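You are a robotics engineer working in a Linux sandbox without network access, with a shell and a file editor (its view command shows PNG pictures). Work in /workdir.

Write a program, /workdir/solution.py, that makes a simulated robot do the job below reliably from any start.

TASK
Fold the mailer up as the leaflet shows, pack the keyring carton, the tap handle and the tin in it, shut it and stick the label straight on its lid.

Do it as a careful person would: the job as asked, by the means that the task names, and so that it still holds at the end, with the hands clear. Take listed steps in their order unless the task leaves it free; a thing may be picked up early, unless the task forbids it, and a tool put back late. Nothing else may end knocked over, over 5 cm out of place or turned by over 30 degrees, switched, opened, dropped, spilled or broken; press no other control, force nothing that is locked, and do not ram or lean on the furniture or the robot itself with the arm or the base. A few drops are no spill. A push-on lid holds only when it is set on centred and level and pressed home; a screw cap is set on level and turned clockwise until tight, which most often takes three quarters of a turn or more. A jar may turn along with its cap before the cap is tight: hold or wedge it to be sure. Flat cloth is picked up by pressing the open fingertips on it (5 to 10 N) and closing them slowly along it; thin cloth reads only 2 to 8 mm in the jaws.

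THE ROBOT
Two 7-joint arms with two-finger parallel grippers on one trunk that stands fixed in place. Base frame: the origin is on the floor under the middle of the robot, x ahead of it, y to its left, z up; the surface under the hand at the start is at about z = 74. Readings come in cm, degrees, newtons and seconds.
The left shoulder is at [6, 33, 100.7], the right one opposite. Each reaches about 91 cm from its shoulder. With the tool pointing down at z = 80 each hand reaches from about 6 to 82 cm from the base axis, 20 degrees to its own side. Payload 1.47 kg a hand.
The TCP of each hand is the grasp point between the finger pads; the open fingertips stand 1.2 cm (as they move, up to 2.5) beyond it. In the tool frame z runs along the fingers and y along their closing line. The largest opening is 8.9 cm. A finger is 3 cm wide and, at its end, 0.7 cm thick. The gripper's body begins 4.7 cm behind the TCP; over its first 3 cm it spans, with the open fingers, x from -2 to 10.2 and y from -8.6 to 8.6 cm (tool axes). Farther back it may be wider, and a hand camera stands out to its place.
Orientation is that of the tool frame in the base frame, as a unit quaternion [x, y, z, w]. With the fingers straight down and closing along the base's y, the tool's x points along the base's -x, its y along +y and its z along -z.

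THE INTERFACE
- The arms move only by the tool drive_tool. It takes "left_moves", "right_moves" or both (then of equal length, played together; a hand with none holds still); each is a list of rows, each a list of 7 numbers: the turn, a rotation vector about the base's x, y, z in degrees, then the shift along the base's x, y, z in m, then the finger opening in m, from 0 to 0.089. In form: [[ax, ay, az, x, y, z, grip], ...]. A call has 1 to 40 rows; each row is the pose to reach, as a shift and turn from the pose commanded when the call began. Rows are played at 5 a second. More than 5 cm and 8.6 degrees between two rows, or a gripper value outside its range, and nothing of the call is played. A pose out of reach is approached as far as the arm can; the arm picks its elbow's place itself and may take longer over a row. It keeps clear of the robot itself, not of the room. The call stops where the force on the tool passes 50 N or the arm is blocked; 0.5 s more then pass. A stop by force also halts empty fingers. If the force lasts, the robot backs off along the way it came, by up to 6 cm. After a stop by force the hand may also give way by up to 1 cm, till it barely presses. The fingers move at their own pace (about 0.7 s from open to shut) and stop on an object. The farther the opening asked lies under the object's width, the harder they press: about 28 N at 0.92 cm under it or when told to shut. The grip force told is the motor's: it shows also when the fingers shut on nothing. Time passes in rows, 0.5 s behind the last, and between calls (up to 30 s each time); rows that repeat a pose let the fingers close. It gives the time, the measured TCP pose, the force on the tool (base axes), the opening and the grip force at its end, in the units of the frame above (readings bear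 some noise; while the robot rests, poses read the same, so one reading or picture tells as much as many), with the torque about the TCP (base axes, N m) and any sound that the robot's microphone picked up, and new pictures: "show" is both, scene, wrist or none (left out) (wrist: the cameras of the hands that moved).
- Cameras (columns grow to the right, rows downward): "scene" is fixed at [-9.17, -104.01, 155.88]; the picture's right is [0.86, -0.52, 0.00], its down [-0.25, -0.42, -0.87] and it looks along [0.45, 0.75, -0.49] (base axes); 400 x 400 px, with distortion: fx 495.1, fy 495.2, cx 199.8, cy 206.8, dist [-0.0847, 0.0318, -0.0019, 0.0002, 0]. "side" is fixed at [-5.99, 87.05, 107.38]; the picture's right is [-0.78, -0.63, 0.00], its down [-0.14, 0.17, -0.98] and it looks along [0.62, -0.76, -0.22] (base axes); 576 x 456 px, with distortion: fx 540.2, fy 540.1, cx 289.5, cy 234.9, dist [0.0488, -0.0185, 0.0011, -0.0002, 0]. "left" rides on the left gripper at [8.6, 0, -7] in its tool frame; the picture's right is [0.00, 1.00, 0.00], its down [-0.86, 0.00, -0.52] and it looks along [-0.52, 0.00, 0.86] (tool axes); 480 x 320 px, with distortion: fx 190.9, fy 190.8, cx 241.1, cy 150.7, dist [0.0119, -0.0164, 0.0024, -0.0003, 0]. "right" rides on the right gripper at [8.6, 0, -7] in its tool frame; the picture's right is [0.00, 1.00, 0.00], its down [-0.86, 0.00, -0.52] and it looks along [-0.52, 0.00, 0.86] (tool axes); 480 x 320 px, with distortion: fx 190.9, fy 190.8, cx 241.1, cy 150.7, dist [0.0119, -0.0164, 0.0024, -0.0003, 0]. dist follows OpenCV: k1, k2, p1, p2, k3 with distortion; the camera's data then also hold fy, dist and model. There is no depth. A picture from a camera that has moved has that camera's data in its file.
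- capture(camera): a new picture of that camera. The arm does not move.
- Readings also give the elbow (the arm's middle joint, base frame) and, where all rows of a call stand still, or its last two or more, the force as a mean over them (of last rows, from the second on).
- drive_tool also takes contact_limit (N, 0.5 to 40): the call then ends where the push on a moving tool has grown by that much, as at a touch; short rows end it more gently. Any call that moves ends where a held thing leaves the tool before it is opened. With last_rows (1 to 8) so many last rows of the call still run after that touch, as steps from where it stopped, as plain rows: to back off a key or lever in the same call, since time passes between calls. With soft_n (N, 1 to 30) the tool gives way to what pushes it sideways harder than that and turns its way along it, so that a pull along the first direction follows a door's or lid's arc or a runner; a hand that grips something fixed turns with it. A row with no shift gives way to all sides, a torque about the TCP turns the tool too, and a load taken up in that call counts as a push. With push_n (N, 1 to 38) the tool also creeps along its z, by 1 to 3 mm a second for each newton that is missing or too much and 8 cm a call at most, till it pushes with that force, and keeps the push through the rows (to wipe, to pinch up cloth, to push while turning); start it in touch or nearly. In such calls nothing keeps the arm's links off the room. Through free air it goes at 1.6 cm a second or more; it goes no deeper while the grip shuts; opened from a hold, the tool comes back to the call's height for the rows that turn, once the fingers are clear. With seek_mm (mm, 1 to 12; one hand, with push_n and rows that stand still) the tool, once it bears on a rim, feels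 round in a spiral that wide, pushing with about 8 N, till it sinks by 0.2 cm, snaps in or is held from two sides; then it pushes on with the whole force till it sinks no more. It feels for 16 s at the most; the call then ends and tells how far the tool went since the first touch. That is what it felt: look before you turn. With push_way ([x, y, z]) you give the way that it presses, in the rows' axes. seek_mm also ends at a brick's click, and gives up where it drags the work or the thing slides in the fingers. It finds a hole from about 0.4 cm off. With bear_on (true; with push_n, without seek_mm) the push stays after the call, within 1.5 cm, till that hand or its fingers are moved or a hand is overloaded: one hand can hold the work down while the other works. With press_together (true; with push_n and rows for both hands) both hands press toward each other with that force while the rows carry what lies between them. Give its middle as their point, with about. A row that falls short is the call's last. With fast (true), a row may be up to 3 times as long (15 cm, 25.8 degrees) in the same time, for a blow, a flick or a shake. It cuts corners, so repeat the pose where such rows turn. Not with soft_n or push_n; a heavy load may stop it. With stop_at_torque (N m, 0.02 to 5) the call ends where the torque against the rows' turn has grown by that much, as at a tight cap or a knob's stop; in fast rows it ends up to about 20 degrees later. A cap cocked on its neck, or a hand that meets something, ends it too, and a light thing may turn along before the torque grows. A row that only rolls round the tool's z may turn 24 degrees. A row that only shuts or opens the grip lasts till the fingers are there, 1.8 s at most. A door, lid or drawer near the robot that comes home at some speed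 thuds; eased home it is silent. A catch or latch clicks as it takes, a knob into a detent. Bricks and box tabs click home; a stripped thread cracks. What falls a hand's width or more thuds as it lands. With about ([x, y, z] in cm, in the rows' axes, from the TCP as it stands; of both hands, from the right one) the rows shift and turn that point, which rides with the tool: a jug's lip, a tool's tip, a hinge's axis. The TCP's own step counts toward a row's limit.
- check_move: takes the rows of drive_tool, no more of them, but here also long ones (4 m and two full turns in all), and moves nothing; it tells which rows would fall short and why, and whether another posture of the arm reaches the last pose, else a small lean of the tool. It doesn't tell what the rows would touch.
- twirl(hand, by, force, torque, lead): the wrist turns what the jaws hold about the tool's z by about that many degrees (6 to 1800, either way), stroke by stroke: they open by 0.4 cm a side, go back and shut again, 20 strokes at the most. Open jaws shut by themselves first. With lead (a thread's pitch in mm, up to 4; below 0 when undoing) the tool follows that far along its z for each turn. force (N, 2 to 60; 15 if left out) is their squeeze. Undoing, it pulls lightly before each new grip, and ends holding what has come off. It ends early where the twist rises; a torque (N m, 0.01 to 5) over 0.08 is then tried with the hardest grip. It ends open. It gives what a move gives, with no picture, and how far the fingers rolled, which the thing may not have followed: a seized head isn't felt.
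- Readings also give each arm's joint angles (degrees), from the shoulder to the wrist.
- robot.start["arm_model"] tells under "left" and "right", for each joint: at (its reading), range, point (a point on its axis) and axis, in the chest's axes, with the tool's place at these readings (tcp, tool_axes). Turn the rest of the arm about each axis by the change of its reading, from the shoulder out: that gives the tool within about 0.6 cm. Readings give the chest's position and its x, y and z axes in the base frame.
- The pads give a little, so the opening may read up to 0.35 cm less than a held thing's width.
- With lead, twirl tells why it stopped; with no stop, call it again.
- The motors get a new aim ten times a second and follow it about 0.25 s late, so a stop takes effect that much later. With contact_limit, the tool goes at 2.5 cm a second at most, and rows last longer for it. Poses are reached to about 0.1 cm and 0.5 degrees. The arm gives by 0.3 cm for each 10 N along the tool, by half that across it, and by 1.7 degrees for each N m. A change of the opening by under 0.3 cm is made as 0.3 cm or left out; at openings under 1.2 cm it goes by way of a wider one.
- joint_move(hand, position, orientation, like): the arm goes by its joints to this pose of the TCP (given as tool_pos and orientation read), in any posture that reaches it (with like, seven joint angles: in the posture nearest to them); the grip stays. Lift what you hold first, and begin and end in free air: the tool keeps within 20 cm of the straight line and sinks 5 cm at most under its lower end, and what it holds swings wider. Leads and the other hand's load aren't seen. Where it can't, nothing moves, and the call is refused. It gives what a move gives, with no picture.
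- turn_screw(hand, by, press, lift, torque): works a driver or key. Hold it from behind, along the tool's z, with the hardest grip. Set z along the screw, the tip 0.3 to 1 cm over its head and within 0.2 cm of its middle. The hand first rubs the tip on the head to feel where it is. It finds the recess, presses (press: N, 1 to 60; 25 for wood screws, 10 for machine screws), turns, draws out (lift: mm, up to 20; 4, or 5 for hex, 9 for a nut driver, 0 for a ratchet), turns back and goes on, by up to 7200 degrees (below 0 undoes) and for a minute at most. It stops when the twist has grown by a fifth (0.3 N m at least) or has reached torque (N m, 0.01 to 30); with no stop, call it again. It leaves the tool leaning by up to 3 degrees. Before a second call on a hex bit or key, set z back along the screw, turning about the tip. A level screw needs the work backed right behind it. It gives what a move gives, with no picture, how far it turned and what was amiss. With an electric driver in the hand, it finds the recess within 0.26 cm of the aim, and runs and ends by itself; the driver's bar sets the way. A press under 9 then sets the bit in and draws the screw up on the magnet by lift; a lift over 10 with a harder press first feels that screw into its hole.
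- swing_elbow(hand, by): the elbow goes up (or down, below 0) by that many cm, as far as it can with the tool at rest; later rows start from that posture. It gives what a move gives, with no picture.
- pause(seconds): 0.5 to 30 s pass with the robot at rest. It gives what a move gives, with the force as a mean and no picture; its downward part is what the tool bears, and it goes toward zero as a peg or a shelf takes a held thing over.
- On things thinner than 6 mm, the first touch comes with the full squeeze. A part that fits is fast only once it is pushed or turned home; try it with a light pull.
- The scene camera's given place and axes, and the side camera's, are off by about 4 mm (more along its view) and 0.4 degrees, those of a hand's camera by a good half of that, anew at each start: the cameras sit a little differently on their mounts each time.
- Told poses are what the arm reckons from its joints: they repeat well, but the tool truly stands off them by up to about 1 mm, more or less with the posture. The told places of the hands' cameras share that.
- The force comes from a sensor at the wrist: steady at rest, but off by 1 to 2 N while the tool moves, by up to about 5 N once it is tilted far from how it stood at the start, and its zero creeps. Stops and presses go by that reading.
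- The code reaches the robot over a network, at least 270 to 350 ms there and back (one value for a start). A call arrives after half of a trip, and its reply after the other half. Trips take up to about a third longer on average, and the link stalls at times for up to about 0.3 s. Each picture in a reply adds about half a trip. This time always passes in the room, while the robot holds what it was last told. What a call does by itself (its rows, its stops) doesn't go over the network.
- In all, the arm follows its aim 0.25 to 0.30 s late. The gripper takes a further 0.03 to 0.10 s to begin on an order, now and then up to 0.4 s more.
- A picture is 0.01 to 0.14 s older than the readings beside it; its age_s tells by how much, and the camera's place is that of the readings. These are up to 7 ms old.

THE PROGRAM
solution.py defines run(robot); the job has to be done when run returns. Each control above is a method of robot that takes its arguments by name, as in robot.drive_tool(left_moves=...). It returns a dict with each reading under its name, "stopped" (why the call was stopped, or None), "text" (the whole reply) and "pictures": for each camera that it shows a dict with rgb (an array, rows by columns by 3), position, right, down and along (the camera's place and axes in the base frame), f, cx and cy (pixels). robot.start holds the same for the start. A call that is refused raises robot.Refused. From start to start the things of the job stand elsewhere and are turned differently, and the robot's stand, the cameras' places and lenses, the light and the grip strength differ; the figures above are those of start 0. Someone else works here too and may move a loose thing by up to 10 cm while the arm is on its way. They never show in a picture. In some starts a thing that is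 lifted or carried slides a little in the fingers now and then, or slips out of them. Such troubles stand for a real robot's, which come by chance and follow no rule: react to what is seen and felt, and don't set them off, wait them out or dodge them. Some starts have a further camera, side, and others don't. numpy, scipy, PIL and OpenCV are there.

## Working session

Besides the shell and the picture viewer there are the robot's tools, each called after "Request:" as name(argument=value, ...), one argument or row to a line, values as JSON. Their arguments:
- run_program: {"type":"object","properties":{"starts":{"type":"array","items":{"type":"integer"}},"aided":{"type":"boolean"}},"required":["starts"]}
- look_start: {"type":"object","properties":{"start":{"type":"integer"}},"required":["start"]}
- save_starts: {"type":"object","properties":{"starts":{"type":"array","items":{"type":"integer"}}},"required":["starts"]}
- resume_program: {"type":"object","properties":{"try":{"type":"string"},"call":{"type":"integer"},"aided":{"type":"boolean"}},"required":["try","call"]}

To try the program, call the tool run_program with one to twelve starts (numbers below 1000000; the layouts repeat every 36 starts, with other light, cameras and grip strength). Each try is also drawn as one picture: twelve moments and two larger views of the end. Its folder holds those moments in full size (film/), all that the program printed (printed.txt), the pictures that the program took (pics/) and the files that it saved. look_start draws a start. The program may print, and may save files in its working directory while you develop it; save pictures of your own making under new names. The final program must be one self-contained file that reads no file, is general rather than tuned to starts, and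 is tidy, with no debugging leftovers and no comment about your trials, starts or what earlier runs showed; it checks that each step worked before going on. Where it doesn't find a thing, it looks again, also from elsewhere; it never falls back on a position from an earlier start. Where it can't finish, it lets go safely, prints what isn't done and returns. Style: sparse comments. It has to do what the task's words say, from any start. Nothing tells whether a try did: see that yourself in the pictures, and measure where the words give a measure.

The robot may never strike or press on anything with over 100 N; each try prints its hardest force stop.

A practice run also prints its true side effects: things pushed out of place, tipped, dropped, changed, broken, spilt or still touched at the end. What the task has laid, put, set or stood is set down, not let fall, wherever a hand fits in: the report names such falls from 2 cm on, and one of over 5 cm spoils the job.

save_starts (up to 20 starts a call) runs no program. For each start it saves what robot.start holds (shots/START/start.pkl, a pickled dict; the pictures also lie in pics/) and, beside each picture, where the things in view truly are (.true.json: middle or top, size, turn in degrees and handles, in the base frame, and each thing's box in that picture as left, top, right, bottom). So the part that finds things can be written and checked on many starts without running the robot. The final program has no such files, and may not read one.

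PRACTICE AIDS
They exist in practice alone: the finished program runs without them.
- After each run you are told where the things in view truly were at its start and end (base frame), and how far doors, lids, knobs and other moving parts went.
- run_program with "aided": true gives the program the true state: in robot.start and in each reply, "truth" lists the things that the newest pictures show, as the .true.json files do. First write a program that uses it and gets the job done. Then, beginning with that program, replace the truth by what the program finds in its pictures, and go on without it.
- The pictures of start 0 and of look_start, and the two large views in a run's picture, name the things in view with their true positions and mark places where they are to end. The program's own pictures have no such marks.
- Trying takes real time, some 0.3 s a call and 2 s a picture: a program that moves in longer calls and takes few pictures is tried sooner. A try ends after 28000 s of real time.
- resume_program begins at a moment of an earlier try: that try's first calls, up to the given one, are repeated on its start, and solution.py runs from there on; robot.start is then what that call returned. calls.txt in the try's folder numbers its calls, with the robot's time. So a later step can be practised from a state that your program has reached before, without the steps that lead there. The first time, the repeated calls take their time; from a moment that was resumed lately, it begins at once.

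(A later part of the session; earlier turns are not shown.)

```bash
cd /workdir; cat src/d_eyes.py
```

```text
from c_mailer import *


def block(x, y, z): return np.array([(a, b, c) for a in x for b in y for c in z], float)


def hand_solids(opening):
    """The gripper with its camera, as the corners of convex pieces in the tool's frame."""
    half, tip = opening / 2, tip_length(opening)
    parts = [block((-2.2, 3.9), (-5.5, 5.5), (-4.5, -7.5)), block((-5.9, 3.9), (-5.5, 5.5), (-7.5, -14)),
             block((3.9, 10.4), (-2.4, 2.4), (-6.3, -13))]
    for e in (1, -1):
        knuckle = block((-1.7, 1.7), (e * (half - 0.2), e * (half + 1.5)), (tip - 4.3,))
        parts.append(np.r_[knuckle, block((-1.7, 1.7), (e * (half - 0.2), e * (half + 0.9)), (tip + 0.15,))])
        parts.append(np.r_[knuckle, block((-2.1, 2.1), (0, e * (6.2 + 0.58 * half)), (tip - 6.3, -7))])
    return parts


def robot_solids(arms):
    solids = []
    for s in HAND:
        p, R = arms.pose(s)
        solids += [p + R.apply(part) for part in hand_solids(arms.opening(s))]
        joints = arms.chains[s].place(arms.joints(s))[2][0]
        bones = [joints[0] - 30 * UP, joints[0], joints[3], joints[5], joints[6] - R.apply([0, 0, 9]), p - R.apply([0, 0, 17])]
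        for a, b, r in zip(bones, bones[1:], (7, 7, 6, 5.5, 4.5)):
            ball = np.r_[block(*[(-r, r)] * 3) * 0.65, 1.1 * r * np.eye(3), -1.1 * r * np.eye(3)]
            solids += [np.r_[a + (b - a) * t + ball, a + (b - a) * (t + 0.25) + ball] for t in (0, 0.25, 0.5, 0.75)]
    return solids


def lookup(image, pixels, outside=0.0):
    shape, pixels = pixels.shape[:-1], pixels.reshape(-1, 2).astype(np.float32)
    padded = np.r_[pixels, np.zeros((1024 - len(pixels) % 1024, 2), np.float32)].reshape(-1, 1024, 2)
    values = cv2.remap(image, padded, None, cv2.INTER_LINEAR, borderValue=(outside,) * 4)
    return values.reshape(-1, *image.shape[2:])[:len(pixels)].reshape(shape + image.shape[2:])


def colour_cast(rgb):
    """How many pixels show the green card, and the gains that give it its true hue."""
    smooth = cv2.blur(rgb.astype(np.float32), (5, 5)) + 1
    r, g, b = np.moveaxis(np.log(smooth), -1, 0)
    card = cv2.erode(((2 * g - r - b > 0.4) & (g > np.maximum(r, b) + 0.05) & (g > 3.5)).astype(np.uint8), np.ones((9, 9))) > 0
    if card.sum() < 300:
        return 0, 1
    return card.sum(), (CARD_HUE / np.median(smooth[card] / smooth[card][:, 1:2], 0)).astype(np.float32)


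class View:
    """A picture. mount is the camera's error, shared by its pictures: a shift and a turn in its own axes."""

    def __init__(self, name, picture, mount, gains, solids):
        self.name, self.mount, self.eye = name, mount, np.array(picture['position'], float)
        self.axes = np.array([picture[k] for k in ('right', 'down', 'along')], float)
        self.focal, self.middle = np.array([picture['f'], picture.get('fy', picture['f'])]), np.array([picture['cx'], picture['cy']]) - 0.5
        self.scale = (max(self.eye[2] - TABLE, 20) / picture['f']) ** 2
        self.lens = picture.get('dist', np.zeros(5))
        self.rgb = cv2.GaussianBlur(picture['rgb'].astype(np.float32) * gains, (0, 0), 0.6)
        r, g, b = np.moveaxis(self.rgb, -1, 0)
        self.tint = g - r
        self.green = np.clip(np.minimum(g - r, 2 * (g - b)) / (g + r + 20) / 0.1 - 0.4, 0, 1)
        self.robot = np.full(r.shape, 1e3, np.float32)
        for depth, solid in sorted(((norm(solid - self.eye).min(), solid) for solid in solids), key=lambda d: -d[0]):
            if ((solid - self.eye) @ self.axes[2]).min() > 0.8:
                cv2.fillConvexPoly(self.robot, cv2.convexHull(np.round(self.project(solid)).astype(np.int32)), float(depth))
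        self.robot = cv2.erode(self.robot, np.ones((5, 5)))
        self.votes = (2 * self.green - 1) * (self.robot > 900)
        brown = cv2.morphologyEx((r - g) / (r + g + 20), cv2.MORPH_TOPHAT, np.ones((11, 11)))
        self.cuts = cv2.GaussianBlur(cv2.dilate(np.clip(brown / 0.1 - 0.5, 0, 1), np.ones((5, 5))), (0, 0), 1.2)

    def project(self, points, change=0):
        mount = self.mount + change
        d = ((points - self.eye) @ self.axes.T - mount[:3]) @ Rot.from_rotvec(np.radians(mount[3:])).as_matrix()
        x, y = (d[..., k] / np.maximum(d[..., 2], 0.1) for k in (0, 1))
        k1, k2, p1, p2, k3 = self.lens
        r2 = np.minimum(x * x + y * y, 2.6)
        bent = 1 + r2 * (k1 + r2 * (k2 + r2 * k3))
        x, y = np.clip(x, -9, 9), np.clip(y, -9, 9)
        return np.stack([x * bent + 2 * p1 * x * y + p2 * (r2 + 2 * x * x),
                         y * bent + 2 * p2 * x * y + p1 * (r2 + 2 * y * y)], -1) * self.focal + self.middle

    def silhouette(self, faces):
        pixels, mask = np.round(16 * self.project(np.concatenate(faces))).astype(np.int32), np.zeros(self.green.shape, np.uint8)
        for face in np.split(pixels, np.cumsum([len(face) for face in faces[:-1]])):
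            cv2.fillPoly(mask, [face], 1, shift=4)
        return mask

    def shows(self, points):
        pixels = self.project(points)
        inside = ((pixels > 2) & (pixels < np.array(self.robot.shape[::-1]) - 3)).all(-1)
        return inside & (lookup(self.robot, pixels) > norm(points - self.eye) + 2)

    def across(self, points, along, outward):
        """The pixels of edge points, and the outward direction across the edge in the picture."""
        pixels = self.project(points)
        normal = (self.project(points + 0.1 * along) - pixels)[:, ::-1] * [1, -1]
        normal *= np.sign(np.sum(normal * (self.project(points + 0.1 * outward) - pixels), 1))[:, None]
        return pixels, normal / np.maximum(norm(normal), 1e-9)[:, None]

    def steps(self, image, inside, pixels, normal, reach):
        """Where within reach the image falls most steeply going outward, and by how much."""
        way = np.arange(-reach - 2, reach + 2.01, 0.5)
        line = pixels[:, None] + way[:, None] * normal[:, None]
        values, held = lookup(image, line), lookup(inside, line)
        fall = values[:, :-4] - values[:, 4:]
        a, b, c = fall[:, :-2], fall[:, 1:-1], fall[:, 2:]
        peak = np.maximum(b, 0) * (b >= a) * (b >= c) * (held[:, :-6] > 0.5)
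        place = way[3:-3] + 0.25 * (c - a) / np.maximum(2 * b - a - c, 1e-3)
        best = np.arange(len(peak)), (peak * np.exp(-0.5 * (way[3:-3] / reach) ** 2)).argmax(1)
        return np.clip(place[best], -reach - 1, reach + 1), peak[best]


def refine(views, edges, chosen, contrast, start, spread, reaches, calibrate=False):
    """Fits a shape's state to the edges in the views; with calibrate, the cameras' mounts too.

    Returns the state, its standard errors and the share of the edge points that were found in their place.
    """
    free, state = np.flatnonzero(spread), start.astype(float)
    mounts = {view.name: view.mount for view in views} if calibrate else {}
    prior = 1 / np.concatenate([spread[free]] + [np.repeat([0.22, 0.22] if name in HAND.values() else [0.5, 0.4], 3) for name in mounts])
    for reach in reaches:
        normal_matrix, found = np.diag(prior ** 2), []
        gradient = prior ** 2 * np.concatenate([(start - state)[free]] + [-mount for mount in mounts.values()])
        for view in views:
            points, along, outward = edges(state, view.eye)
            keep = chosen(state, view.eye) & view.shows(points)
            if keep.sum() < 5:
                continue
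            points = points[keep]
            pixels, normal = view.across(points, along[keep], outward[keep])
            span = max(1.5, round(2 * reach * view.focal[0] / np.median(norm(points - view.eye))) / 2)
            miss, fall = view.steps(*contrast(view), pixels, normal, span)
            moved = [view.project(edges(state + 0.01 * np.eye(len(state))[k], view.eye)[0][keep]) for k in free]
            moved += [view.project(points, 0.01 * (name == view.name) * row) for name in mounts for row in np.eye(6)]
            J = np.sum((np.array(moved) - pixels) * normal, 2).T / 0.01
            slack = max(0.6, span / 3)
            weight = np.clip(fall / 12 - 0.4, 0, 1) / (1 + (miss / slack) ** 2) / (4 * slack ** 2)
            normal_matrix += J.T @ (weight[:, None] * J)
            gradient += J.T @ (weight * miss)
            found += list((fall > 6) & (np.abs(miss) < 1.3))
        change = np.linalg.solve(normal_matrix, gradient)
        state[free] += change[:len(free)]
        for mount, part in zip(mounts.values(), change[len(free):].reshape(-1, 6)):
            mount += part
    errors = np.zeros(len(state))
    errors[free] = np.sqrt(np.diag(np.linalg.inv(normal_matrix)))[:len(free)]
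    return state, errors, np.mean(found) if len(found) > 20 else 0


@dataclass(eq=False)
class Item:
    name: str
    outline: list
    width: float
    squeeze: float
    thick: float
    period: int  # the turn after which it looks the same
    hue: tuple
    pitch: int  # of the hand that holds it
    u: float  # its place and turn in the box
    turn: int


CARTON = Item('keyring carton', rectangle(-4.25, 4.25, -2.5, 2.5), 5.0, 1, 1.7, 180, (0, 3, 1.5), 8, 0.45, 0)
TIN = Item('tin', [2.7 * ray(a) for a in range(0, 360, 15)], 5.4, 1, 1.8, 0, (-6, -3, 0), 8, -0.3, 0)
HANDLE = Item('tap handle', mirrored([(-6.45, 0.85), (-4.3, 0.85), (-4.3, 1.05), (6.45, 1.45)]), 2.6, 1.6, 1.8, 360, (8, 0, 0), 0, -0.5, 90)
ITEMS = CARTON, TIN, HANDLE
LABEL, LABEL_Z = rectangle(-2.2, 2.2, -4.45, 4.45), TABLE + 7.55
FEEDER = rectangle(0.2, 12, -6, 6)
CARD_HUE = np.array([0.67, 1, 0.74])
HUES = np.array([[1, 0, 1 / 3], [-1, 1, 1 / 3], [0, -1, 1 / 3]])


def around(point, radius, cell): return Plan(point[:2] - radius, (2 * radius, 2 * radius), cell)
def placed(outline, frame): return frame.at(np.c_[outline, np.zeros(len(outline))])[:, :2]


def match(plan, layers, yaws, z):
    """The frame at which the sum over the layers (image, outlines, from gap, to gap) of the image's mean in that band is highest."""
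    best = -np.inf, None
    radius = plan.cell * np.ceil(max(norm(np.concatenate(outlines)).max() + far for _, outlines, _, far in layers) / plan.cell + 1)
    patch = Plan((-radius, -radius), (2 * radius + 1e-6,) * 2, plan.cell)
    for yaw in yaws:
        score = 0
        for image, outlines, near, far in layers:
            gaps = patch.gaps([placed(outline, Frame((0, 0), yaw)) for outline in outlines])
            band = ((gaps > near) & (gaps <= far)).astype(np.float32)
            score = score + cv2.filter2D(image.astype(np.float32), -1, band / band.sum(), borderType=cv2.BORDER_REPLICATE)
        if score.max() > best[0]:
            best = score.max(), Frame(plan.corner + plan.cell * np.array(np.unravel_index(score.argmax(), score.shape)), yaw, z)
    return best


def whiteness(view):
    white = cv2.morphologyEx(view.rgb.min(2), cv2.MORPH_CLOSE, np.ones((5, 5)))
    return white, np.ones_like(white)


class Eyes:
    def __init__(self, arms):
        self.arms, self.mailer, self.mounts = arms, Mailer(), {}
        self.casts = {name: colour_cast(picture['rgb']) for name, picture in arms.robot.start['pictures'].items()}

    def take(self, name):
        return self.view(name, self.arms.robot.capture(camera=name)['pictures'][name])

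    def view(self, name, picture):
        self.casts[name] = max(colour_cast(picture['rgb']), self.casts.get(name, (0, 1)), key=lambda cast: cast[0])
        return View(name, picture, self.mounts.setdefault(name, np.zeros(6)), self.casts[name][1], robot_solids(self.arms))

    def search(self, views, state, span, yaws):
        """The mailer's state with the place and yaw, among those near, at which its outline has green within and none without."""
        steps = np.arange(-span, span + 0.1, 1.2)
        shifts = np.array([(x, y, 0) for x in steps for y in steps])
        best = -np.inf, state
        for yaw in yaws:
            trial, score = np.r_[state[:2], yaw, state[3:]], np.zeros(len(shifts))
            for view in views:
                keep = np.flatnonzero(self.mailer.telling(trial, view.eye)[0])[::3]
                points, _, outward = (part[keep] for part in self.mailer.edges(trial, view.eye))
                inner, outer = (lookup(view.green, view.project(points + gap * outward + shifts[:, None])) for gap in (-1.1, 1.1))
                score += (inner - outer).sum(1)
            if score.max() > best[0]:
                best = score.max(), trial + np.pad(shifts[score.argmax()], (0, len(state) - 3))
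        return best[1]

    def fit(self, views, state, spread, reaches=(1.2, 0.8, 0.5, 0.3, 0.3), calibrate=False):
        return refine(views, self.mailer.edges, lambda *at: np.any(self.mailer.telling(*at), 0),
                      lambda view: (view.tint, view.green), state, spread, reaches, calibrate)

    def agreement(self, views, state):
        """How well a state explains the green in the views, and the brown cut edges on it; about in cm2."""
        faces, score = self.mailer.faces(state), 0
        for view in views:
            mask = view.silhouette(faces)
            score += cv2.mean(view.votes, mask)[0] * cv2.countNonZero(mask) * view.scale
            points = self.mailer.edges(state, view.eye)[0]
            points = points[self.mailer.telling(state, view.eye)[1] & view.shows(points)]
            score += np.sum(lookup(view.cuts, view.project(points)) - 0.3) if len(points) else 0
        return score

    def quality(self, views, state):
        """How much greener the views are just within the state's silhouette than just outside it; 1 at best."""
        faces, bands = self.mailer.faces(state), ([0], [0])
        for view in views:
            mask = view.silhouette(faces) * 2.0 - 1
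            for band, side in zip(bands, (1, -1)):
                depth = cv2.distanceTransform((side * mask > 0).astype(np.uint8), cv2.DIST_L2, 3)
                band += list(view.green[(depth > 2) & (depth < 7) & (view.robot > 900)])
        return np.mean(bands[0]) - np.mean(bands[1])

    def scan(self, views, state, before, names):
        """Tries each of the named creases at all angles; without a sign to the contrary it stays as it was before."""
        for name in names:
            angles = np.r_[before[SLOT[name]], state[SLOT[name]], np.arange(-45, 81 if name == 'flap' else 111, 5)]
            trials = np.tile(state, (len(angles), 1))
            trials[:, SLOT[name]] = angles
            scores = [self.agreement(views, trial) for trial in trials]
            state = trials[np.argmax(scores - 0.02 * np.abs(trials[:, SLOT[name]] - before[SLOT[name]]))]
        return state

    def track(self, views, before, expected):
        """The mailer's state after a move that should have brought creases to the expected angles, or None."""
        guess = before.copy()
        guess[[SLOT[name] for name in expected]] = list(expected.values())
        tray = min(guess[SLOT['inner', s]] for s in HAND) > 70
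        doubt = np.array([1.5, 1.5, 5] + [8 if name in expected else 1 if tray and name in WALLS else 3 for name in CREASES])

        def best(states): return max(states, key=partial(self.agreement, views))
        def fitted(state): return self.fit(views, state, doubt, (1.5, 1, 0.6, 0.4, 0.3))[0]
        starts, names = [guess, before][:1 + bool(expected)], list(expected)
        for _ in range(2):
            state = fitted(self.scan(views, best(map(fitted, starts)), before, names))
            if self.quality(views, state) > 0.55:
                return state
            starts = [self.search(views, start, 12, start[2] + np.arange(-40, 41, 5)) for start in starts] + [state]
            names += [name for name in ('back', 'lid', 'front') if name not in names]

    def green_map(self, views, plan):
        """Where the table is green in the pictures that show it."""
        points = plan.points(TABLE)
        shown = [view.shows(points) for view in views]
        return sum(lookup(view.green, view.project(points)) * k for view, k in zip(views, shown)) > 0.6 * sum(shown)

    def find_blank(self, views):
        """The flat blank's state, or None."""
        plan = Plan((15, -60), (80, 120), 0.5)
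        green = cv2.morphologyEx(self.green_map(views, plan).astype(np.uint8), cv2.MORPH_OPEN, np.ones((9, 9)))
        count, _, stats, middles = cv2.connectedComponentsWithStats(green)
        if count < 2:
            return None
        middle = plan.corner + plan.cell * middles[1 + stats[1:, cv2.CC_STAT_AREA].argmax()][::-1]
        state = self.search(views[-2:], np.r_[middle, np.zeros(1 + len(CREASES))], 9.6, range(0, 360, 6))
        state, _, found = self.fit(views, state, np.r_[3, 3, 6, np.zeros(len(CREASES))], (2, 1.5, 1, 0.5, 0.3, 0.3), True)
        return state if found > 0.6 else None

    def table_edge(self, views):
        """The x at which the warm colour of the table begins."""
        plan, rise = Plan((15, -45), (45, 90), 0.25), 0
        points = plan.points(TABLE)
        for view in views:
            pixels = view.project(points)
            r, _, b = np.moveaxis(lookup(view.rgb, pixels), -1, 0)
            warm, clear = (r - b) / (r + b + 30), view.shows(points) & (lookup(view.green, pixels) < 0.1)
            rise = rise + (np.clip(warm[4:] - warm[:-4], -0.08, 0.08) * (clear[4:] & clear[:-4])).sum(1)
        return plan.corner[0] + plan.cell * (2 + np.convolve(rise, np.ones(3), 'same').argmax())

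    def table_end(self, view, edge):
        """The y up to which the table is seen to go on to the left."""
        plan = Plan((edge - 10, 25), (40, 55), 0.5)
        points = plan.points(TABLE)
        r, _, b = np.moveaxis(lookup(view.rgb, view.project(points)), -1, 0)
        warm, shown, (x, y, _) = (r - b) / (r + b + 30), view.shows(points), np.moveaxis(points, -1, 0)
        floor, table = np.median(warm[shown & (x < edge - 2)]), np.percentile(warm[shown & (x > edge + 1) & (y < 45)], 65)
        votes = np.where(warm > (floor + table) / 2, 2, -1) * (shown & (x > edge + 1) & (lookup(view.green, view.project(points)) < 0.1))
        return y[0, np.cumsum(votes.sum(0)).argmax()]

    def table_colour(self, view, edge):
        points = Plan((edge + 2, -55), (38, 110), 1.0).points(TABLE)
        pixels = view.project(points[view.shows(points)])
        colours = np.log(lookup(view.rgb, pixels[lookup(view.green, pixels) < 0.1]) + 10)
        if len(colours) < 50:
            return None
        warmth = colours[:, 0] - colours[:, 2]
        return np.median(colours[np.abs(warmth - np.percentile(warmth, 75)) < 0.1], 0)

    def unlike_table(self, view, points, edge, cell):
        """How each point's colour differs from that of the table about it: in two hues and in brightness."""
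        colour = self.table_colour(view, edge)
        if colour is None:
            return np.zeros(points.shape), np.zeros(points.shape[:2], bool)
        shown = view.shows(points)
        seen = lookup(view.rgb, view.project(points))
        glare = 8 * np.maximum(seen[..., 1:2] - 247, 0)
        off = (np.log(seen + glare + 10) - colour) @ HUES
        plain = (shown & (norm(off[..., :2] * [1.5, 1]) < 0.1) & (np.abs(off[..., 2]) < 0.6)).astype(float)
        def smooth(image): return cv2.GaussianBlur(image, (0, 0), 4 / cell)
        return off - smooth(off * plain[..., None]) / (smooth(plain)[..., None] + 0.01), shown

    def find_item(self, item, view, plan, edge, state, label, others=()):
        """(score, frame) of the place in the plan that looks most like the item."""
        points = plan.points(TABLE + 1.1)
        off, shown = self.unlike_table(view, points, edge, plan.cell)
        odd = np.clip(np.maximum(norm(off[..., :2] * [1.5, 1]) / 0.12, np.maximum(off[..., 2] / 0.14, -off[..., 2] / 0.5)) - 0.4, 0, 1)
        hue = np.clip(off @ item.hue, 0, 1)
        card = np.isfinite(self.mailer.depths(state, view.eye, points[::2, ::2].reshape(-1, 3)).min(1))
        card = cv2.resize(card.reshape(points[::2, ::2].shape[:2]).astype(np.uint8), plan.shape[::-1]) > 0
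        odd[card & (lookup(view.green, view.project(points)) > 0.2)] = 0
        shown &= (norm(points[..., :2] - label.at([5, 0, 0])[:2]) > 13) & (plan.gaps(others) > 0.5)
        layers = [(np.where(shown, odd * (0.6 + 0.4 * hue), 0.3), [item.outline], -9, 0), (-np.where(shown, odd, 0.3), [item.outline], 0.4, 1.7)]
        return match(plan, layers, np.arange(0, item.period or 1, 9), TABLE)

    def fit_item(self, item, view, frame):
        """The item's frame, fitted to its silhouette, and the share of that which was found."""
        flat, outward = rim(item.outline, 0.35)

        def edges(state, eye):
            F = Frame(state[:2], state[2], frame.o[2])
            points, out = F.at(np.c_[flat, np.zeros(len(flat))]), F.R.apply(np.c_[outward, np.zeros(len(flat))])
            high = np.sum((eye - points) * out, 1) < 0
            return points + np.where(high, item.thick, 0)[:, None] * UP, np.cross(UP, out), out
        start = np.r_[frame.o[:2], frame.yaw]
        points, _, out = edges(start, view.eye)
        ring = (points + 1.2 * out)[view.shows(points + 1.2 * out)]
        if len(ring) < 10:
            return frame, 0
        logs = np.log(view.rgb + 10)
        off = (logs - np.median(lookup(logs, view.project(ring)), 0)) @ HUES
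        odd = np.minimum(np.maximum(norm(off[..., :2] * [1.5, 1]) / 0.12, off[..., 2] / 0.2), 2).astype(np.float32)
        state, _, found = refine([view], edges, lambda *_: True, lambda _: (25 * odd, odd), start, np.array([1.5, 1.5, 15 * bool(item.period)]), (1, 0.7, 0.5, 0.3, 0.3))
        return Frame(state[:2], state[2], frame.o[2]), found

    def held_off(self, item, view, frame, edge):
        """How far along the frame's u the held item's near end lies off its place, and how clearly it shows."""
        toward, shifts = np.sign(frame.local(view.eye)[0]), np.arange(-3.5, 3.55, 0.1)
        points = frame.at([(toward * (np.max(item.outline) + u), v, 0.2) for u in shifts for v in (-0.5, 0, 0.5)]).reshape(-1, 3, 3)
        hue = np.clip(self.unlike_table(view, points, edge, 0.1)[0] @ item.hue, 0, 1).mean(1)
        fall = np.convolve(hue, np.r_[np.full(8, -1), 0, np.full(8, 1)] / 8, 'valid')
        return toward * shifts[8 + fall.argmax()], fall.max()

    def find_leaflet(self, view, plan, known):
        """The distance from the leaflet, which shows by the green of its pictures."""
        green = self.green_map([view], plan) & (plan.gaps(known) > 2.5)
        return plan.distances(cv2.morphologyEx(green.astype(np.uint8), cv2.MORPH_OPEN, np.ones((4, 4))) > 0) - 4

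    def find_label(self, view, plan, edge):
        """(score, frame) of the label, white at the front of its dark grey feeder."""
        points = plan.points(LABEL_Z)
        colour = self.table_colour(view, edge)
        if colour is None:
            return -np.inf, Frame(plan.corner, 0, LABEL_Z)
        below = view.eye + (points - view.eye) * (view.eye[2] - TABLE) / (view.eye[2] - LABEL_Z)
        pixels = view.project(points)
        shown = view.shows(points) & (below[..., 0] > edge - 1) & (lookup(view.green, pixels) < 0.3)
        r, _, b = np.moveaxis(np.log(lookup(view.rgb, pixels) + 10) - colour, -1, 0)
        dark = np.clip(-r / 0.4, 0, 1) * np.clip((b - r) / 0.15, 0, 1) * shown
        white = np.clip((np.log(lookup(whiteness(view)[0], pixels) + 10) - colour[2]) / 0.3, 0, 1) * shown
        layers = [(dark, [rectangle(2.8, 12, -6, 6)], -9, 0), (0.5 * white - 0.7 * dark * (1 - white), [LABEL], -9, 0), (-0.5 * dark, [FEEDER], 0.5, 3)]
        return match(plan, layers, range(-72, 73, 6), LABEL_Z)

    def fit_label(self, view, frame, reaches=(1, 0.7, 0.4, 0.25, 0.25)):
        """The label's frame, fitted to its edges, and the share of them that was found."""
        flat, outward = rim(LABEL, 0.3)
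        keep = (flat[:, 0] < -0.6) | (flat[:, 0] > 1.1)
        def edges(state, _):
            F = Frame(state[:2], state[2], frame.o[2])
            out = F.R.apply(np.c_[outward, np.zeros(len(flat))])
            return F.at(np.c_[flat, np.zeros(len(flat))]), np.cross(UP, out), out
        state, _, found = refine([view], edges, lambda *_: keep, whiteness, np.r_[frame.o[:2], frame.yaw], np.array([1.5, 1.5, 10]), reaches)
        return Frame(state[:2], state[2], frame.o[2]), found
```

```bash
cd /workdir; cat src/g_job.py
```

```text
from f_layout import *


def tip_of(pose): return pose[0] + pose[1].apply([0, 0, tip_length(pose[2])])
def turned(pose, like): return Frame((0, 0), 0, 0).tip(tip_of(pose), like[1], like[2])


def overhead(s, point, h=20):
    """A pose from which the hand's camera sees the point, past the fingers."""
    away = point[:2] - SHOULDER[s]
    return backed(Frame(point, bearing(away) / 2, point[2]).tip([0, 0, 0], tool(s, 0, 90, ramp(norm(away), 52, 78, 0, 32))), h)


class Job:
    def __init__(self, robot):
        self.arms = Arms(robot)
        self.eyes = Eyes(self.arms)
        self.state, self.items, self.label, self.edge = None, {}, None, None
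        self.holds, self.locked, self.folding = dict.fromkeys(HAND), set(), False

    @property
    def box(self): return Box(self.state)
    def others(self, item): return [placed(other.outline, F) for other, F in self.items.items() if other is not item]

    # Moving

    def home(self, s):
        if not self.folding:
            return np.array([52, 26 * s, TABLE + 38]), tool(s, 38, 90), 0
        p, R, grip = Frame(self.state[:2], np.clip(wrap(self.state[2]), -25, 25)).tip([-8, 20 * s, 23], tool(s, 40, 45))
        return np.r_[max(p[0], 35), p[1:]], R, grip

    def travel(self, s, way):
        x, y, _ = self.arms.cmd[s][0]
        self.arms.prepare(s, way, np.array([np.clip(x, 35, 50), s * max(s * y, 24), TABLE + 36]))

    def ready(self, s, B, *stages):
        """Turns the hand where it stands, in a posture that suits the stages."""
        way = rehearse(self.arms, B, s, stages)
        first = turned(self.arms.cmd[s], way[0])
        self.travel(s, [first, *between(first, way[0]), *way])
        return way[0]

    def begin(self, s, B, *stages):
        self.arms.go(s, [self.ready(s, B, *stages)])

    def move(self, s, pose):
        return self.attempt(self.travel, s, [pose])

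    def go_home(self, s):
        self.travel(s, [self.home(s)])

    def finish(self, s):
        self.arms.go(s, away_from(self.arms.cmd[s]))
        self.go_home(s)

    def work(self, s, *stages, frame=None):
        B = frame or self.box
        self.begin(s, B, *stages)
        for stage in stages:
            stage(self.arms, B, s)
        self.finish(s)

    def room_for(self, s, *stages, frame=None):
        return min(self.arms.room(s, rehearse(self.arms, frame or self.box, s, stages)), 10)

    def handy_work(self, stage, frame):
        self.work(max((-1, 1), key=lambda s: self.room_for(s, stage, frame=frame)), stage, frame=frame)

    def hold(self, s, holder):
        """Has hand s hold the mailer, and frees the other. A half-raised lid would tip the blank if both let go."""
        for _ in range(3):
            B = self.box
            if self.holds[s]:
                held, at = self.holds[s]
                if held is holder and norm(at.o - B.o) < 1.3 and abs(at.yaw - B.yaw) < 5:
                    return
                if held is hold_base and holder is hold_side:
                    self.hold(-s, hold_side)
                else:
                    self.let_go(s)
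            if self.holds[-s] and holder is not hold_side:
                self.let_go(-s)
            self.begin(s, B, holder)
            holder(self.arms, B, s)
            self.holds[s] = holder, B
            if self.holds[-s]:
                self.let_go(-s)
            self.look({'front': 90} if holder is hold_front else {})
        raise Trouble("the mailer doesn't stay where it is held")

    def let_go(self, s):
        A, wider = self.arms, 0.8 if self.holds[s] and self.holds[s][0] is hold_wall else 2.5
        self.holds[s] = None
        if norm(tip_of(A.cmd[s]) - tip_of(self.home(s))) > 6 and A.cmd[s][0][2] < TABLE + 30:
            if A.cmd[s][2] < A.opening(s) - 0.1:
                A.go(s, [A.shifted(s, 0, min(A.opening(s) + wider, 8.9))], dwell=2)
            A.go(s, [A.shifted(s, 1.5 * UP), *away_from(A.shifted(s, 1.5 * UP))])
        self.go_home(s)

    def free_hands(self):
        self.arms.loaded = False
        for s in sorted(HAND, key=lambda s: bool(self.holds[s])):
            for _ in range(3):
                try:
                    self.let_go(s)
                    break
                except Trouble as trouble:
                    print(f'Drawing back: {trouble}')

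    def attempt(self, action, *arguments):
        try:
            action(*arguments)
            return True
        except (Trouble, self.arms.robot.Refused) as trouble:
            print(f'Trouble: {trouble}')
            self.free_hands()
            return False

    # Looking

    def survey(self):
        A, E = self.arms, self.eyes
        for x, y in ((52, 24), (42, 36), (60, 20)):
            for s in sorted(HAND, key=lambda s: s * A.cmd[s][0][1]):
                self.move(s, (np.array([x, y * s, TABLE + 38]), tool(s, 0, 90), 0))
            views = [E.take(name) for name in HAND.values()]
            self.free_hands()
            views += [E.take(name) for name in HAND.values()]
            self.state, self.edge = E.find_blank([E.take('scene')] + views), E.table_edge(views)
            if self.state is not None:
                break
        else:
            raise Unfinished("the mailer wasn't found")
        table = Plan((self.edge, -65), (55, 130), 0.4)
        near = Plan((self.edge, -60), (42, 70), 0.4)
        score, self.label = max((E.find_label(view, near, self.edge) for view in views[1::2]), key=lambda found: found[0])
        if score < 0.9:
            self.seek_label()
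        for chain in A.chains.values():
            chain.feeder = self.label.at([4.5, 0, 0])[:2]
        for item in ITEMS:
            score, F = max((E.find_item(item, view, table, self.edge, self.state, self.label) for view in views[::2]), key=lambda found: found[0])
            self.items[item] = F
            if score < 0.7:
                self.seek(item)
        known = [placed(outline, self.box) for outline in BLANK] + [placed(item.outline, F) for item, F in self.items.items()]
        return Layout(A, self.edge, E.table_end(views[0], self.edge), self.label, E.find_leaflet(views[0], ROOM, known))

    def lookouts(self, s, last, z):
        """Looks from over the place where a thing was last, then from elsewhere: yields each view with the area to search."""
        near = [(last.o + shift, last.o, 20, 15) for shift in ([0, 0, 0], [-7, 5 * s, 4])]
        far = [np.array([x, y * s, z]) for y in (30, 45, 12) for x in (self.edge + 12, self.edge + 30)]
        for over, middle, height, radius in near + [(place, place, 30, 24) for place in far]:
            pose = overhead(s, over, height)
            if s * (pose[0] - self.arms.cmd[-s][0])[1] < 26:
                self.move(-s, (np.array([45, -42 * s, TABLE + 38]), tool(-s, 20, 90), 0))
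            if self.move(s, pose):
                yield self.eyes.take(HAND[s]), around(middle, radius, radius / 60)

    def seek(self, item):
        for retry in range(3):
            for k, (view, plan) in enumerate(self.lookouts(1, self.items[item], TABLE)):
                score, F = self.eyes.find_item(item, view, plan, self.edge, self.state, self.label, self.others(item))
                if score > 0.56:
                    close = k < 2 and norm(F.o - self.items[item].o) < 6
                    self.items[item] = self.eyes.fit_item(item, view, F)[0]
                    if close or retry == 2:
                        return
                    break
        raise Unfinished(f"the {item.name} wasn't found")

    def seek_label(self):
        for retry in range(3):
            for k, (view, plan) in enumerate(self.lookouts(-1, self.label, LABEL_Z)):
                score, F = self.eyes.find_label(view, plan, self.edge)
                if score > 0.75:
                    close = k < 2 and norm(F.o - self.label.o) < 6
                    self.label = self.eyes.fit_label(view, F)[0]
                    if close or retry == 2:
                        return
                    break
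        raise Unfinished("the label wasn't found")

    def look(self, expected=None):
        """Finds how the mailer stands now; expected are the angles at which creases that were worked on should rest."""
        for rise in (0, 8, 16):
            state = self.eyes.track([self.eyes.take(name) for name in HAND.values()], self.state, expected or {})
            if state is not None:
                self.state = state
                return
            self.free_hands()
            for s in HAND:
                self.move(s, backed(self.home(s), rise))
        raise Unfinished('the mailer was lost from sight')

    # Making room

    def slide(self, poses, z, spots, force):
        """Takes a thing through the poses (x, y, yaw) by pressing on it; spots tells where, for each hand."""
        lengths = np.cumsum(np.r_[0, norm(np.diff(poses, axis=0) * [1, 1, 0.25]) + 1e-6])
        marks = lengths[-1] * (1 - cos(np.linspace(0, 180, min(int(lengths[-1] / 0.9) + 8, 40)))) / 2
        poses = np.stack([np.interp(marks, lengths, part) for part in poses.T], 1)
        paths = {s: np.c_[carried([spot], poses)[:, 0], np.full(len(poses), z)] for s, spot in spots.items()}
        for s in paths:
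            self.begin(s, None, lambda A, *_: slide(A, paths, force))
        slide(self.arms, paths, force)

    def drag(self, item, spot):
        F = self.items[item]
        self.slide(np.array([[*F.o[:2], 0], [*spot, 0]]), TABLE + item.thick, {1: (0, 0)}, 7)
        self.items[item] = Frame(spot, F.yaw)
        self.arms.go(1, away_from(self.arms.cmd[1]))

    def shove(self, route):
        """Slides the blank along the route, as far as one stroke goes. The fingers slip, so they go farther than it."""
        way = route - route[0]
        more = 1.35 + 0.5 / max(apart(route[0], route[-1]), 1)
        stroke = route[0] + more * way[np.minimum.accumulate((np.abs(way[:, 2]) <= 52) & (norm(way[:, :2]) <= 18))]
        across = ray(90 - (stroke[0, 2] + stroke[-1, 2]) / 2)
        self.slide(stroke, TABLE + CARD, {s: 10 * s * across for s in HAND}, 15)
        for s in HAND:
            self.finish(s)

    def room_at(self, pose, lead):
        """The room of the arms in the most awkward stages, if the blank lies at the pose; it creeps away as it is worked on."""
        B = Box(np.r_[pose + [0.7, 0, 0], np.zeros(len(CREASES))])
        stages = (lead, lift_back), (lead, lift_front), (-1, hold_side), (-1, fold_back_ear), (1, fold_back_ear), (1, fold_wing)
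        return min(self.room_for(s, stage, frame=B) for s, stage in stages)

    def work_place(self, layout):
        """The pose for the folding, the hand that is to lead, and the arms' room there."""
        tried, best = [], (np.inf,)
        for cost, pose, lead in layout.work_places(self.state[:3], self.items):
            if cost < best[0] and len(tried) < 12 and all(apart(pose, other) > 2 or lead != s for other, s in tried):
                tried.append((pose, lead))
                room = self.room_at(pose, lead)
                best = min(best, (cost + 0.5 * np.clip(9 - room, 0, 20), pose, lead, room), key=lambda choice: choice[0])
        return best[1:]

    def make_room(self):
        """Brings the blank and the items to where the folding can be done; returns the hand that is to lead."""
        layout = self.survey()
        goal, lead, room = self.work_place(layout)
        drags, nudges, fresh, there = 0, 0, None, False
        for _ in range(36):
            now = self.state[:3].copy()
            if not there and apart(now, goal) < 5:
                faults = layout.faults(np.array([now, goal]), lead, 0.8)
                there = nudges > 3 or (faults[0] < faults[1] + 0.1 and self.room_at(now, lead) > min(room, 7) - 2)
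            goal = now if there else goal
            route = layout.route(now, goal, self.items)
            drag = layout.next_drag(now, goal, lead, route, self.items) if drags < 9 else None
            if drag:
                if fresh is drag[0]:
                    drags += 1
                    self.attempt(self.drag, *drag)
                fresh = drag[0]
                self.seek(fresh)
            elif there:
                self.state[2] = wrap(self.state[2])
                return lead
            else:
                fresh, nudges = None, nudges + (apart(now, goal) < 5)
                self.free_hands()
                self.attempt(self.shove, route)
                self.find_blank()
        raise Unfinished("the mailer couldn't be brought within reach")

    def find_blank(self):
        state = self.eyes.find_blank([self.eyes.take(name) for name in HAND.values()])
        if state is None:
            self.survey()
        else:
            self.state = state

    # Folding

    def held_work(self, s, holder, stage):
        self.hold(-s, holder)
        self.work(s, stage)

    def bend(self, s, holder, stage, expected):
        self.attempt(self.held_work, s, holder, stage)
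        self.look(expected)

    def settle(self, wants):
        """Works on the first lack that wants() tells of, until there is none; it asks for less as tries go on."""
        tries = Counter()
        while lacks := [want for want in wants() if self.box.angles[want[0]] < want[1] * (1 - 0.07 * tries[want[:2]])]:
            crease, least, action, *arguments = lacks[0]
            tries[crease, least] += 1
            if tries[crease, least] > 4:
                raise Unfinished(f"the crease {crease} doesn't stay bent")
            action(*arguments)

    def wall_wants(self, lead):
        """In their order: (crease, least angle, what to do about it)."""
        angles, bend = self.box.angles, self.bend
        if angles['back'] < 45:
            yield 'front', 19, bend, lead, hold_base, lift_front, {'front': 31}
        if angles['outer', -lead] < 25:
            yield 'back', 16, bend, lead, hold_base, lift_back, {'back': 25}
            if max(angles['back ear', s] for s in HAND) < 45:
                yield 'back', 83, bend, lead, hold_side, fold_back, {'back': 95, ('back ear', 1): -30, ('back ear', -1): -30}
            for s in (lead, -lead):
                yield ('back ear', s), 76, bend, s, hold_side, fold_back_ear, {('back ear', s): 90, 'back': 75}
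            yield 'back', 84, bend, -lead, hold_side, square_back, {'back': 92}
            yield 'front', 58, bend, -lead, hold_side, fold_front, {'front': 72}
        for s in (-lead, lead):
            if angles['outer', s] < 25:
                yield ('front ear', s), 78, bend, s, hold_front, fold_front_ear, {('front ear', s): 92}
            if s not in self.locked:
                yield ('inner', s), np.inf, self.side, s

    def lock_side(self, s):
        self.hold(-s, hold_front)
        rise = [right_side] if side_rolled(self.box, s) else [roll_side] if side_raised(self.box, s) else [lift_side, roll_side]
        self.work(s, *rise, close_side, seat_side)

    def side(self, s):
        """The tab clicks into its slot; without that hold the side springs back."""
        self.arms.heard, stood = '', self.box.angles['outer', s] > 84
        self.attempt(self.lock_side, s)
        if 'click' not in self.arms.heard:
            self.look({('outer', s): 50, ('top', s): 55, ('inner', s): 48, ('wing', s): self.box.angles['wing', s]})
            if not stood or self.box.angles['outer', s] < 84:
                return
        self.locked.add(s)
        for name, angle in (('outer', 90), ('top', 94), ('inner', 85), ('front ear', 90), ('back ear', 90)):
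            self.state[SLOT[name, s]] = angle
        self.look({'back': 90})

    def fold_tray(self):
        lead = self.make_room()
        self.folding = True
        self.free_hands()
        self.find_blank()
        self.settle(partial(self.wall_wants, lead))
        self.free_hands()

    # Packing

    def carry_in(self, item, floor):
        A, B, F = self.arms, self.box, self.items[item]
        turns = [wrap(F.yaw + a - B.yaw - item.turn) for a in (0, 180)] if item.period else [0, 30, -30, 60, -60, 90]
        gaps, fingers = ROOM.gaps(self.others(item)), grid((-1.5, 0, 1.5), np.outer((1, -1), item.width / 2 + np.array([0.5, 1.8])).ravel())

        def stages(F): return lambda A, _, s: pick_up(A, F, s, item), partial(bring, item=item, F=F), partial(stow, item=item, floor=floor)

        def merit(F):
            near = np.interp(ROOM.read(gaps, placed(fingers, F)).min(), (-1, 0.8, 3), (0, 12, 14))
            return min(A.room(1, rehearse(A, B, 1, stages(F))), 12) - 0.02 * abs(F.yaw - B.yaw - item.turn) + near
        F = max((Frame(F.o, B.yaw + item.turn + turn) for turn in turns), key=merit)
        self.begin(1, B, *stages(F))
        try:
            pick_up(A, F, 1, item)
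            bring(A, B, 1, item, F)
            stow(A, B, 1, item, floor, self.slid(item))
        except Trouble:
            if A.loaded and A.opening(1) > item.width - item.squeeze + 0.4:
                put_back(A, B, 1, item, F)
            elif (np.abs(B.local(A.cmd[1][0])[:2]) < [4, 7]).all():
                return
            raise

    def slid(self, item):
        """How far the held item lies off the fingers' middle, along u and v. A round one can't be held far off it."""
        B = self.box
        held = Frame(B.at([0, 28, 0]), B.yaw + item.turn, TABLE + 2.5)
        off, clear = self.eyes.held_off(item, self.eyes.take('left'), held, self.edge) if item.period else (0, 1)
        if abs(off) > 1.5 or clear < 0.6:
            raise Trouble(f'the {item.name} lies off centre in the fingers')
        return off * ray(item.turn)

    def pack(self):
        floor = CARD
        for item in ITEMS:
            for _ in range(5):
                self.seek(item)
                done = self.attempt(self.carry_in, item, floor)
                self.free_hands()
                self.look()
                if done:
                    break
            else:
                raise Unfinished(f"the {item.name} couldn't be packed")
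            floor += item.thick
            del self.items[item]

    # Shutting

    def close_lid(self):
        B = self.box
        if B.angles['flap'] > 88 and B.angles['lid'] > 50:
            return self.handy_work(press_lid, B)

        def stages(s): return lambda A, *_: tuck_flap(A, B, s), lambda A, *_: press_lid(A, B, -s)
        s = max((-1, 1), key=lambda s: min(self.room_for(hand, *stages(s)) for hand in HAND))
        for hand in (-s, s):
            self.begin(hand, B, *stages(s))
        tuck_flap(self.arms, B, s)
        self.finish(s)
        self.look({'lid': 63, 'flap': 106})
        if self.box.angles['flap'] < 88:
            raise Trouble('the flap is not behind the front wall')
        press_lid(self.arms, self.box, -s)
        self.finish(-s)

    def lid_wants(self):
        for s in HAND:
            yield ('wing', s), 84, self.bend, s, hold_wall, fold_wing, {('wing', s): 93}
        s = max((-1, 1), key=lambda s: self.room_for(s, fold_flap))
        yield 'flap', 30, self.bend, s, hold_wall, fold_flap, {'flap': 44, 'lid': 3}

    def shut(self):
        self.settle(self.lid_wants)
        self.free_hands()
        self.look({name: self.box.angles[name] for name in ('lid', 'flap')})
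        for _ in range(4):
            self.look({'lid': 91, 'flap': 90} if self.attempt(self.close_lid) else {'lid': 25, 'flap': 65})
            if self.box.angles['lid'] > 72:
                self.state[[SLOT['lid'], SLOT['flap']]] = 91, 90
                return
        raise Unfinished("the lid doesn't stay shut")

    # Labelling

    def label_place(self, turn=0):
        B = Frame(self.state[:2], self.state[2] + turn)
        return Frame(B.at([0.2, -1.9, 0]), B.yaw, TABLE + 7)

    def label_stages(self, swing):
        return lambda A, _, s: peel_label(A, self.label, s, swing), partial(lay_label, swing=swing), partial(leave_label, swing=swing)

    def label_grasp(self):
        """The swing of the hand about the label's corner, and the turn of the box, with which the arm can do it."""
        best = -np.inf, 0, 0
        for turn in (0, 20, 40, 60):
            for swing in (30, 15, 45, 0, 60, 75, 88):
                room = self.room_for(-1, *self.label_stages(swing), frame=self.label_place(turn))
                best = max(best, (room, swing, turn), key=lambda choice: choice[0])
                if room >= 7:
                    return swing, turn
        return best[1:]

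    def turn_box(self, turn):
        self.slide(self.state[:3] + np.linspace(0, [0, 0, 1.2 * turn], 13), TABLE + 6.8, {s: (0, 8 * s) for s in HAND}, 8)
        self.state[2] += turn
        for s in HAND:
            self.finish(s)

    def stick_label(self, swing):
        A, F = self.arms, self.label_place()
        stages = self.label_stages(swing)
        pin = self.ready(1, F, pin_label)
        self.begin(-1, F, *stages)
        for stage in stages[:2]:
            stage(A, F, -1)
        A.go(1, [pin])
        pin_label(A, F, 1)
        stages[2](A, F, -1)
        self.finish(-1)
        self.let_go(1)

    def put_label(self):
        for _ in range(3):
            self.seek_label()
            for _ in range(3):
                swing, turn = self.label_grasp()
                if not turn:
                    break
                self.free_hands()
                self.attempt(self.turn_box, turn)
                self.look()
            self.attempt(self.stick_label, swing)
            self.look()
            if self.label_on_lid():
                self.attempt(self.handy_work, smooth_label, self.label_place())
                return
        raise Unfinished("the label isn't on the lid")

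    def label_on_lid(self):
        goal = self.label_place()
        F, found = self.eyes.fit_label(self.eyes.take('right'), goal, (2, 1.5, 1, 0.6, 0.3, 0.3))
        return found > 0.4


def run(robot):
    job = Job(robot)
    steps = [('folding the mailer', job.fold_tray), ('packing', job.pack),
             ('shutting the lid', job.shut), ('labelling', job.put_label)]
    for k, (_, step) in enumerate(steps):
        try:
            step()
        except (Unfinished, Trouble, robot.Refused) as reason:
            job.free_hands()
            print(f"Stopped, because {reason}. Not done: {', '.join(name for name, _ in steps[k:])}.")
            return
    print('The mailer is packed, shut and labelled.')
```

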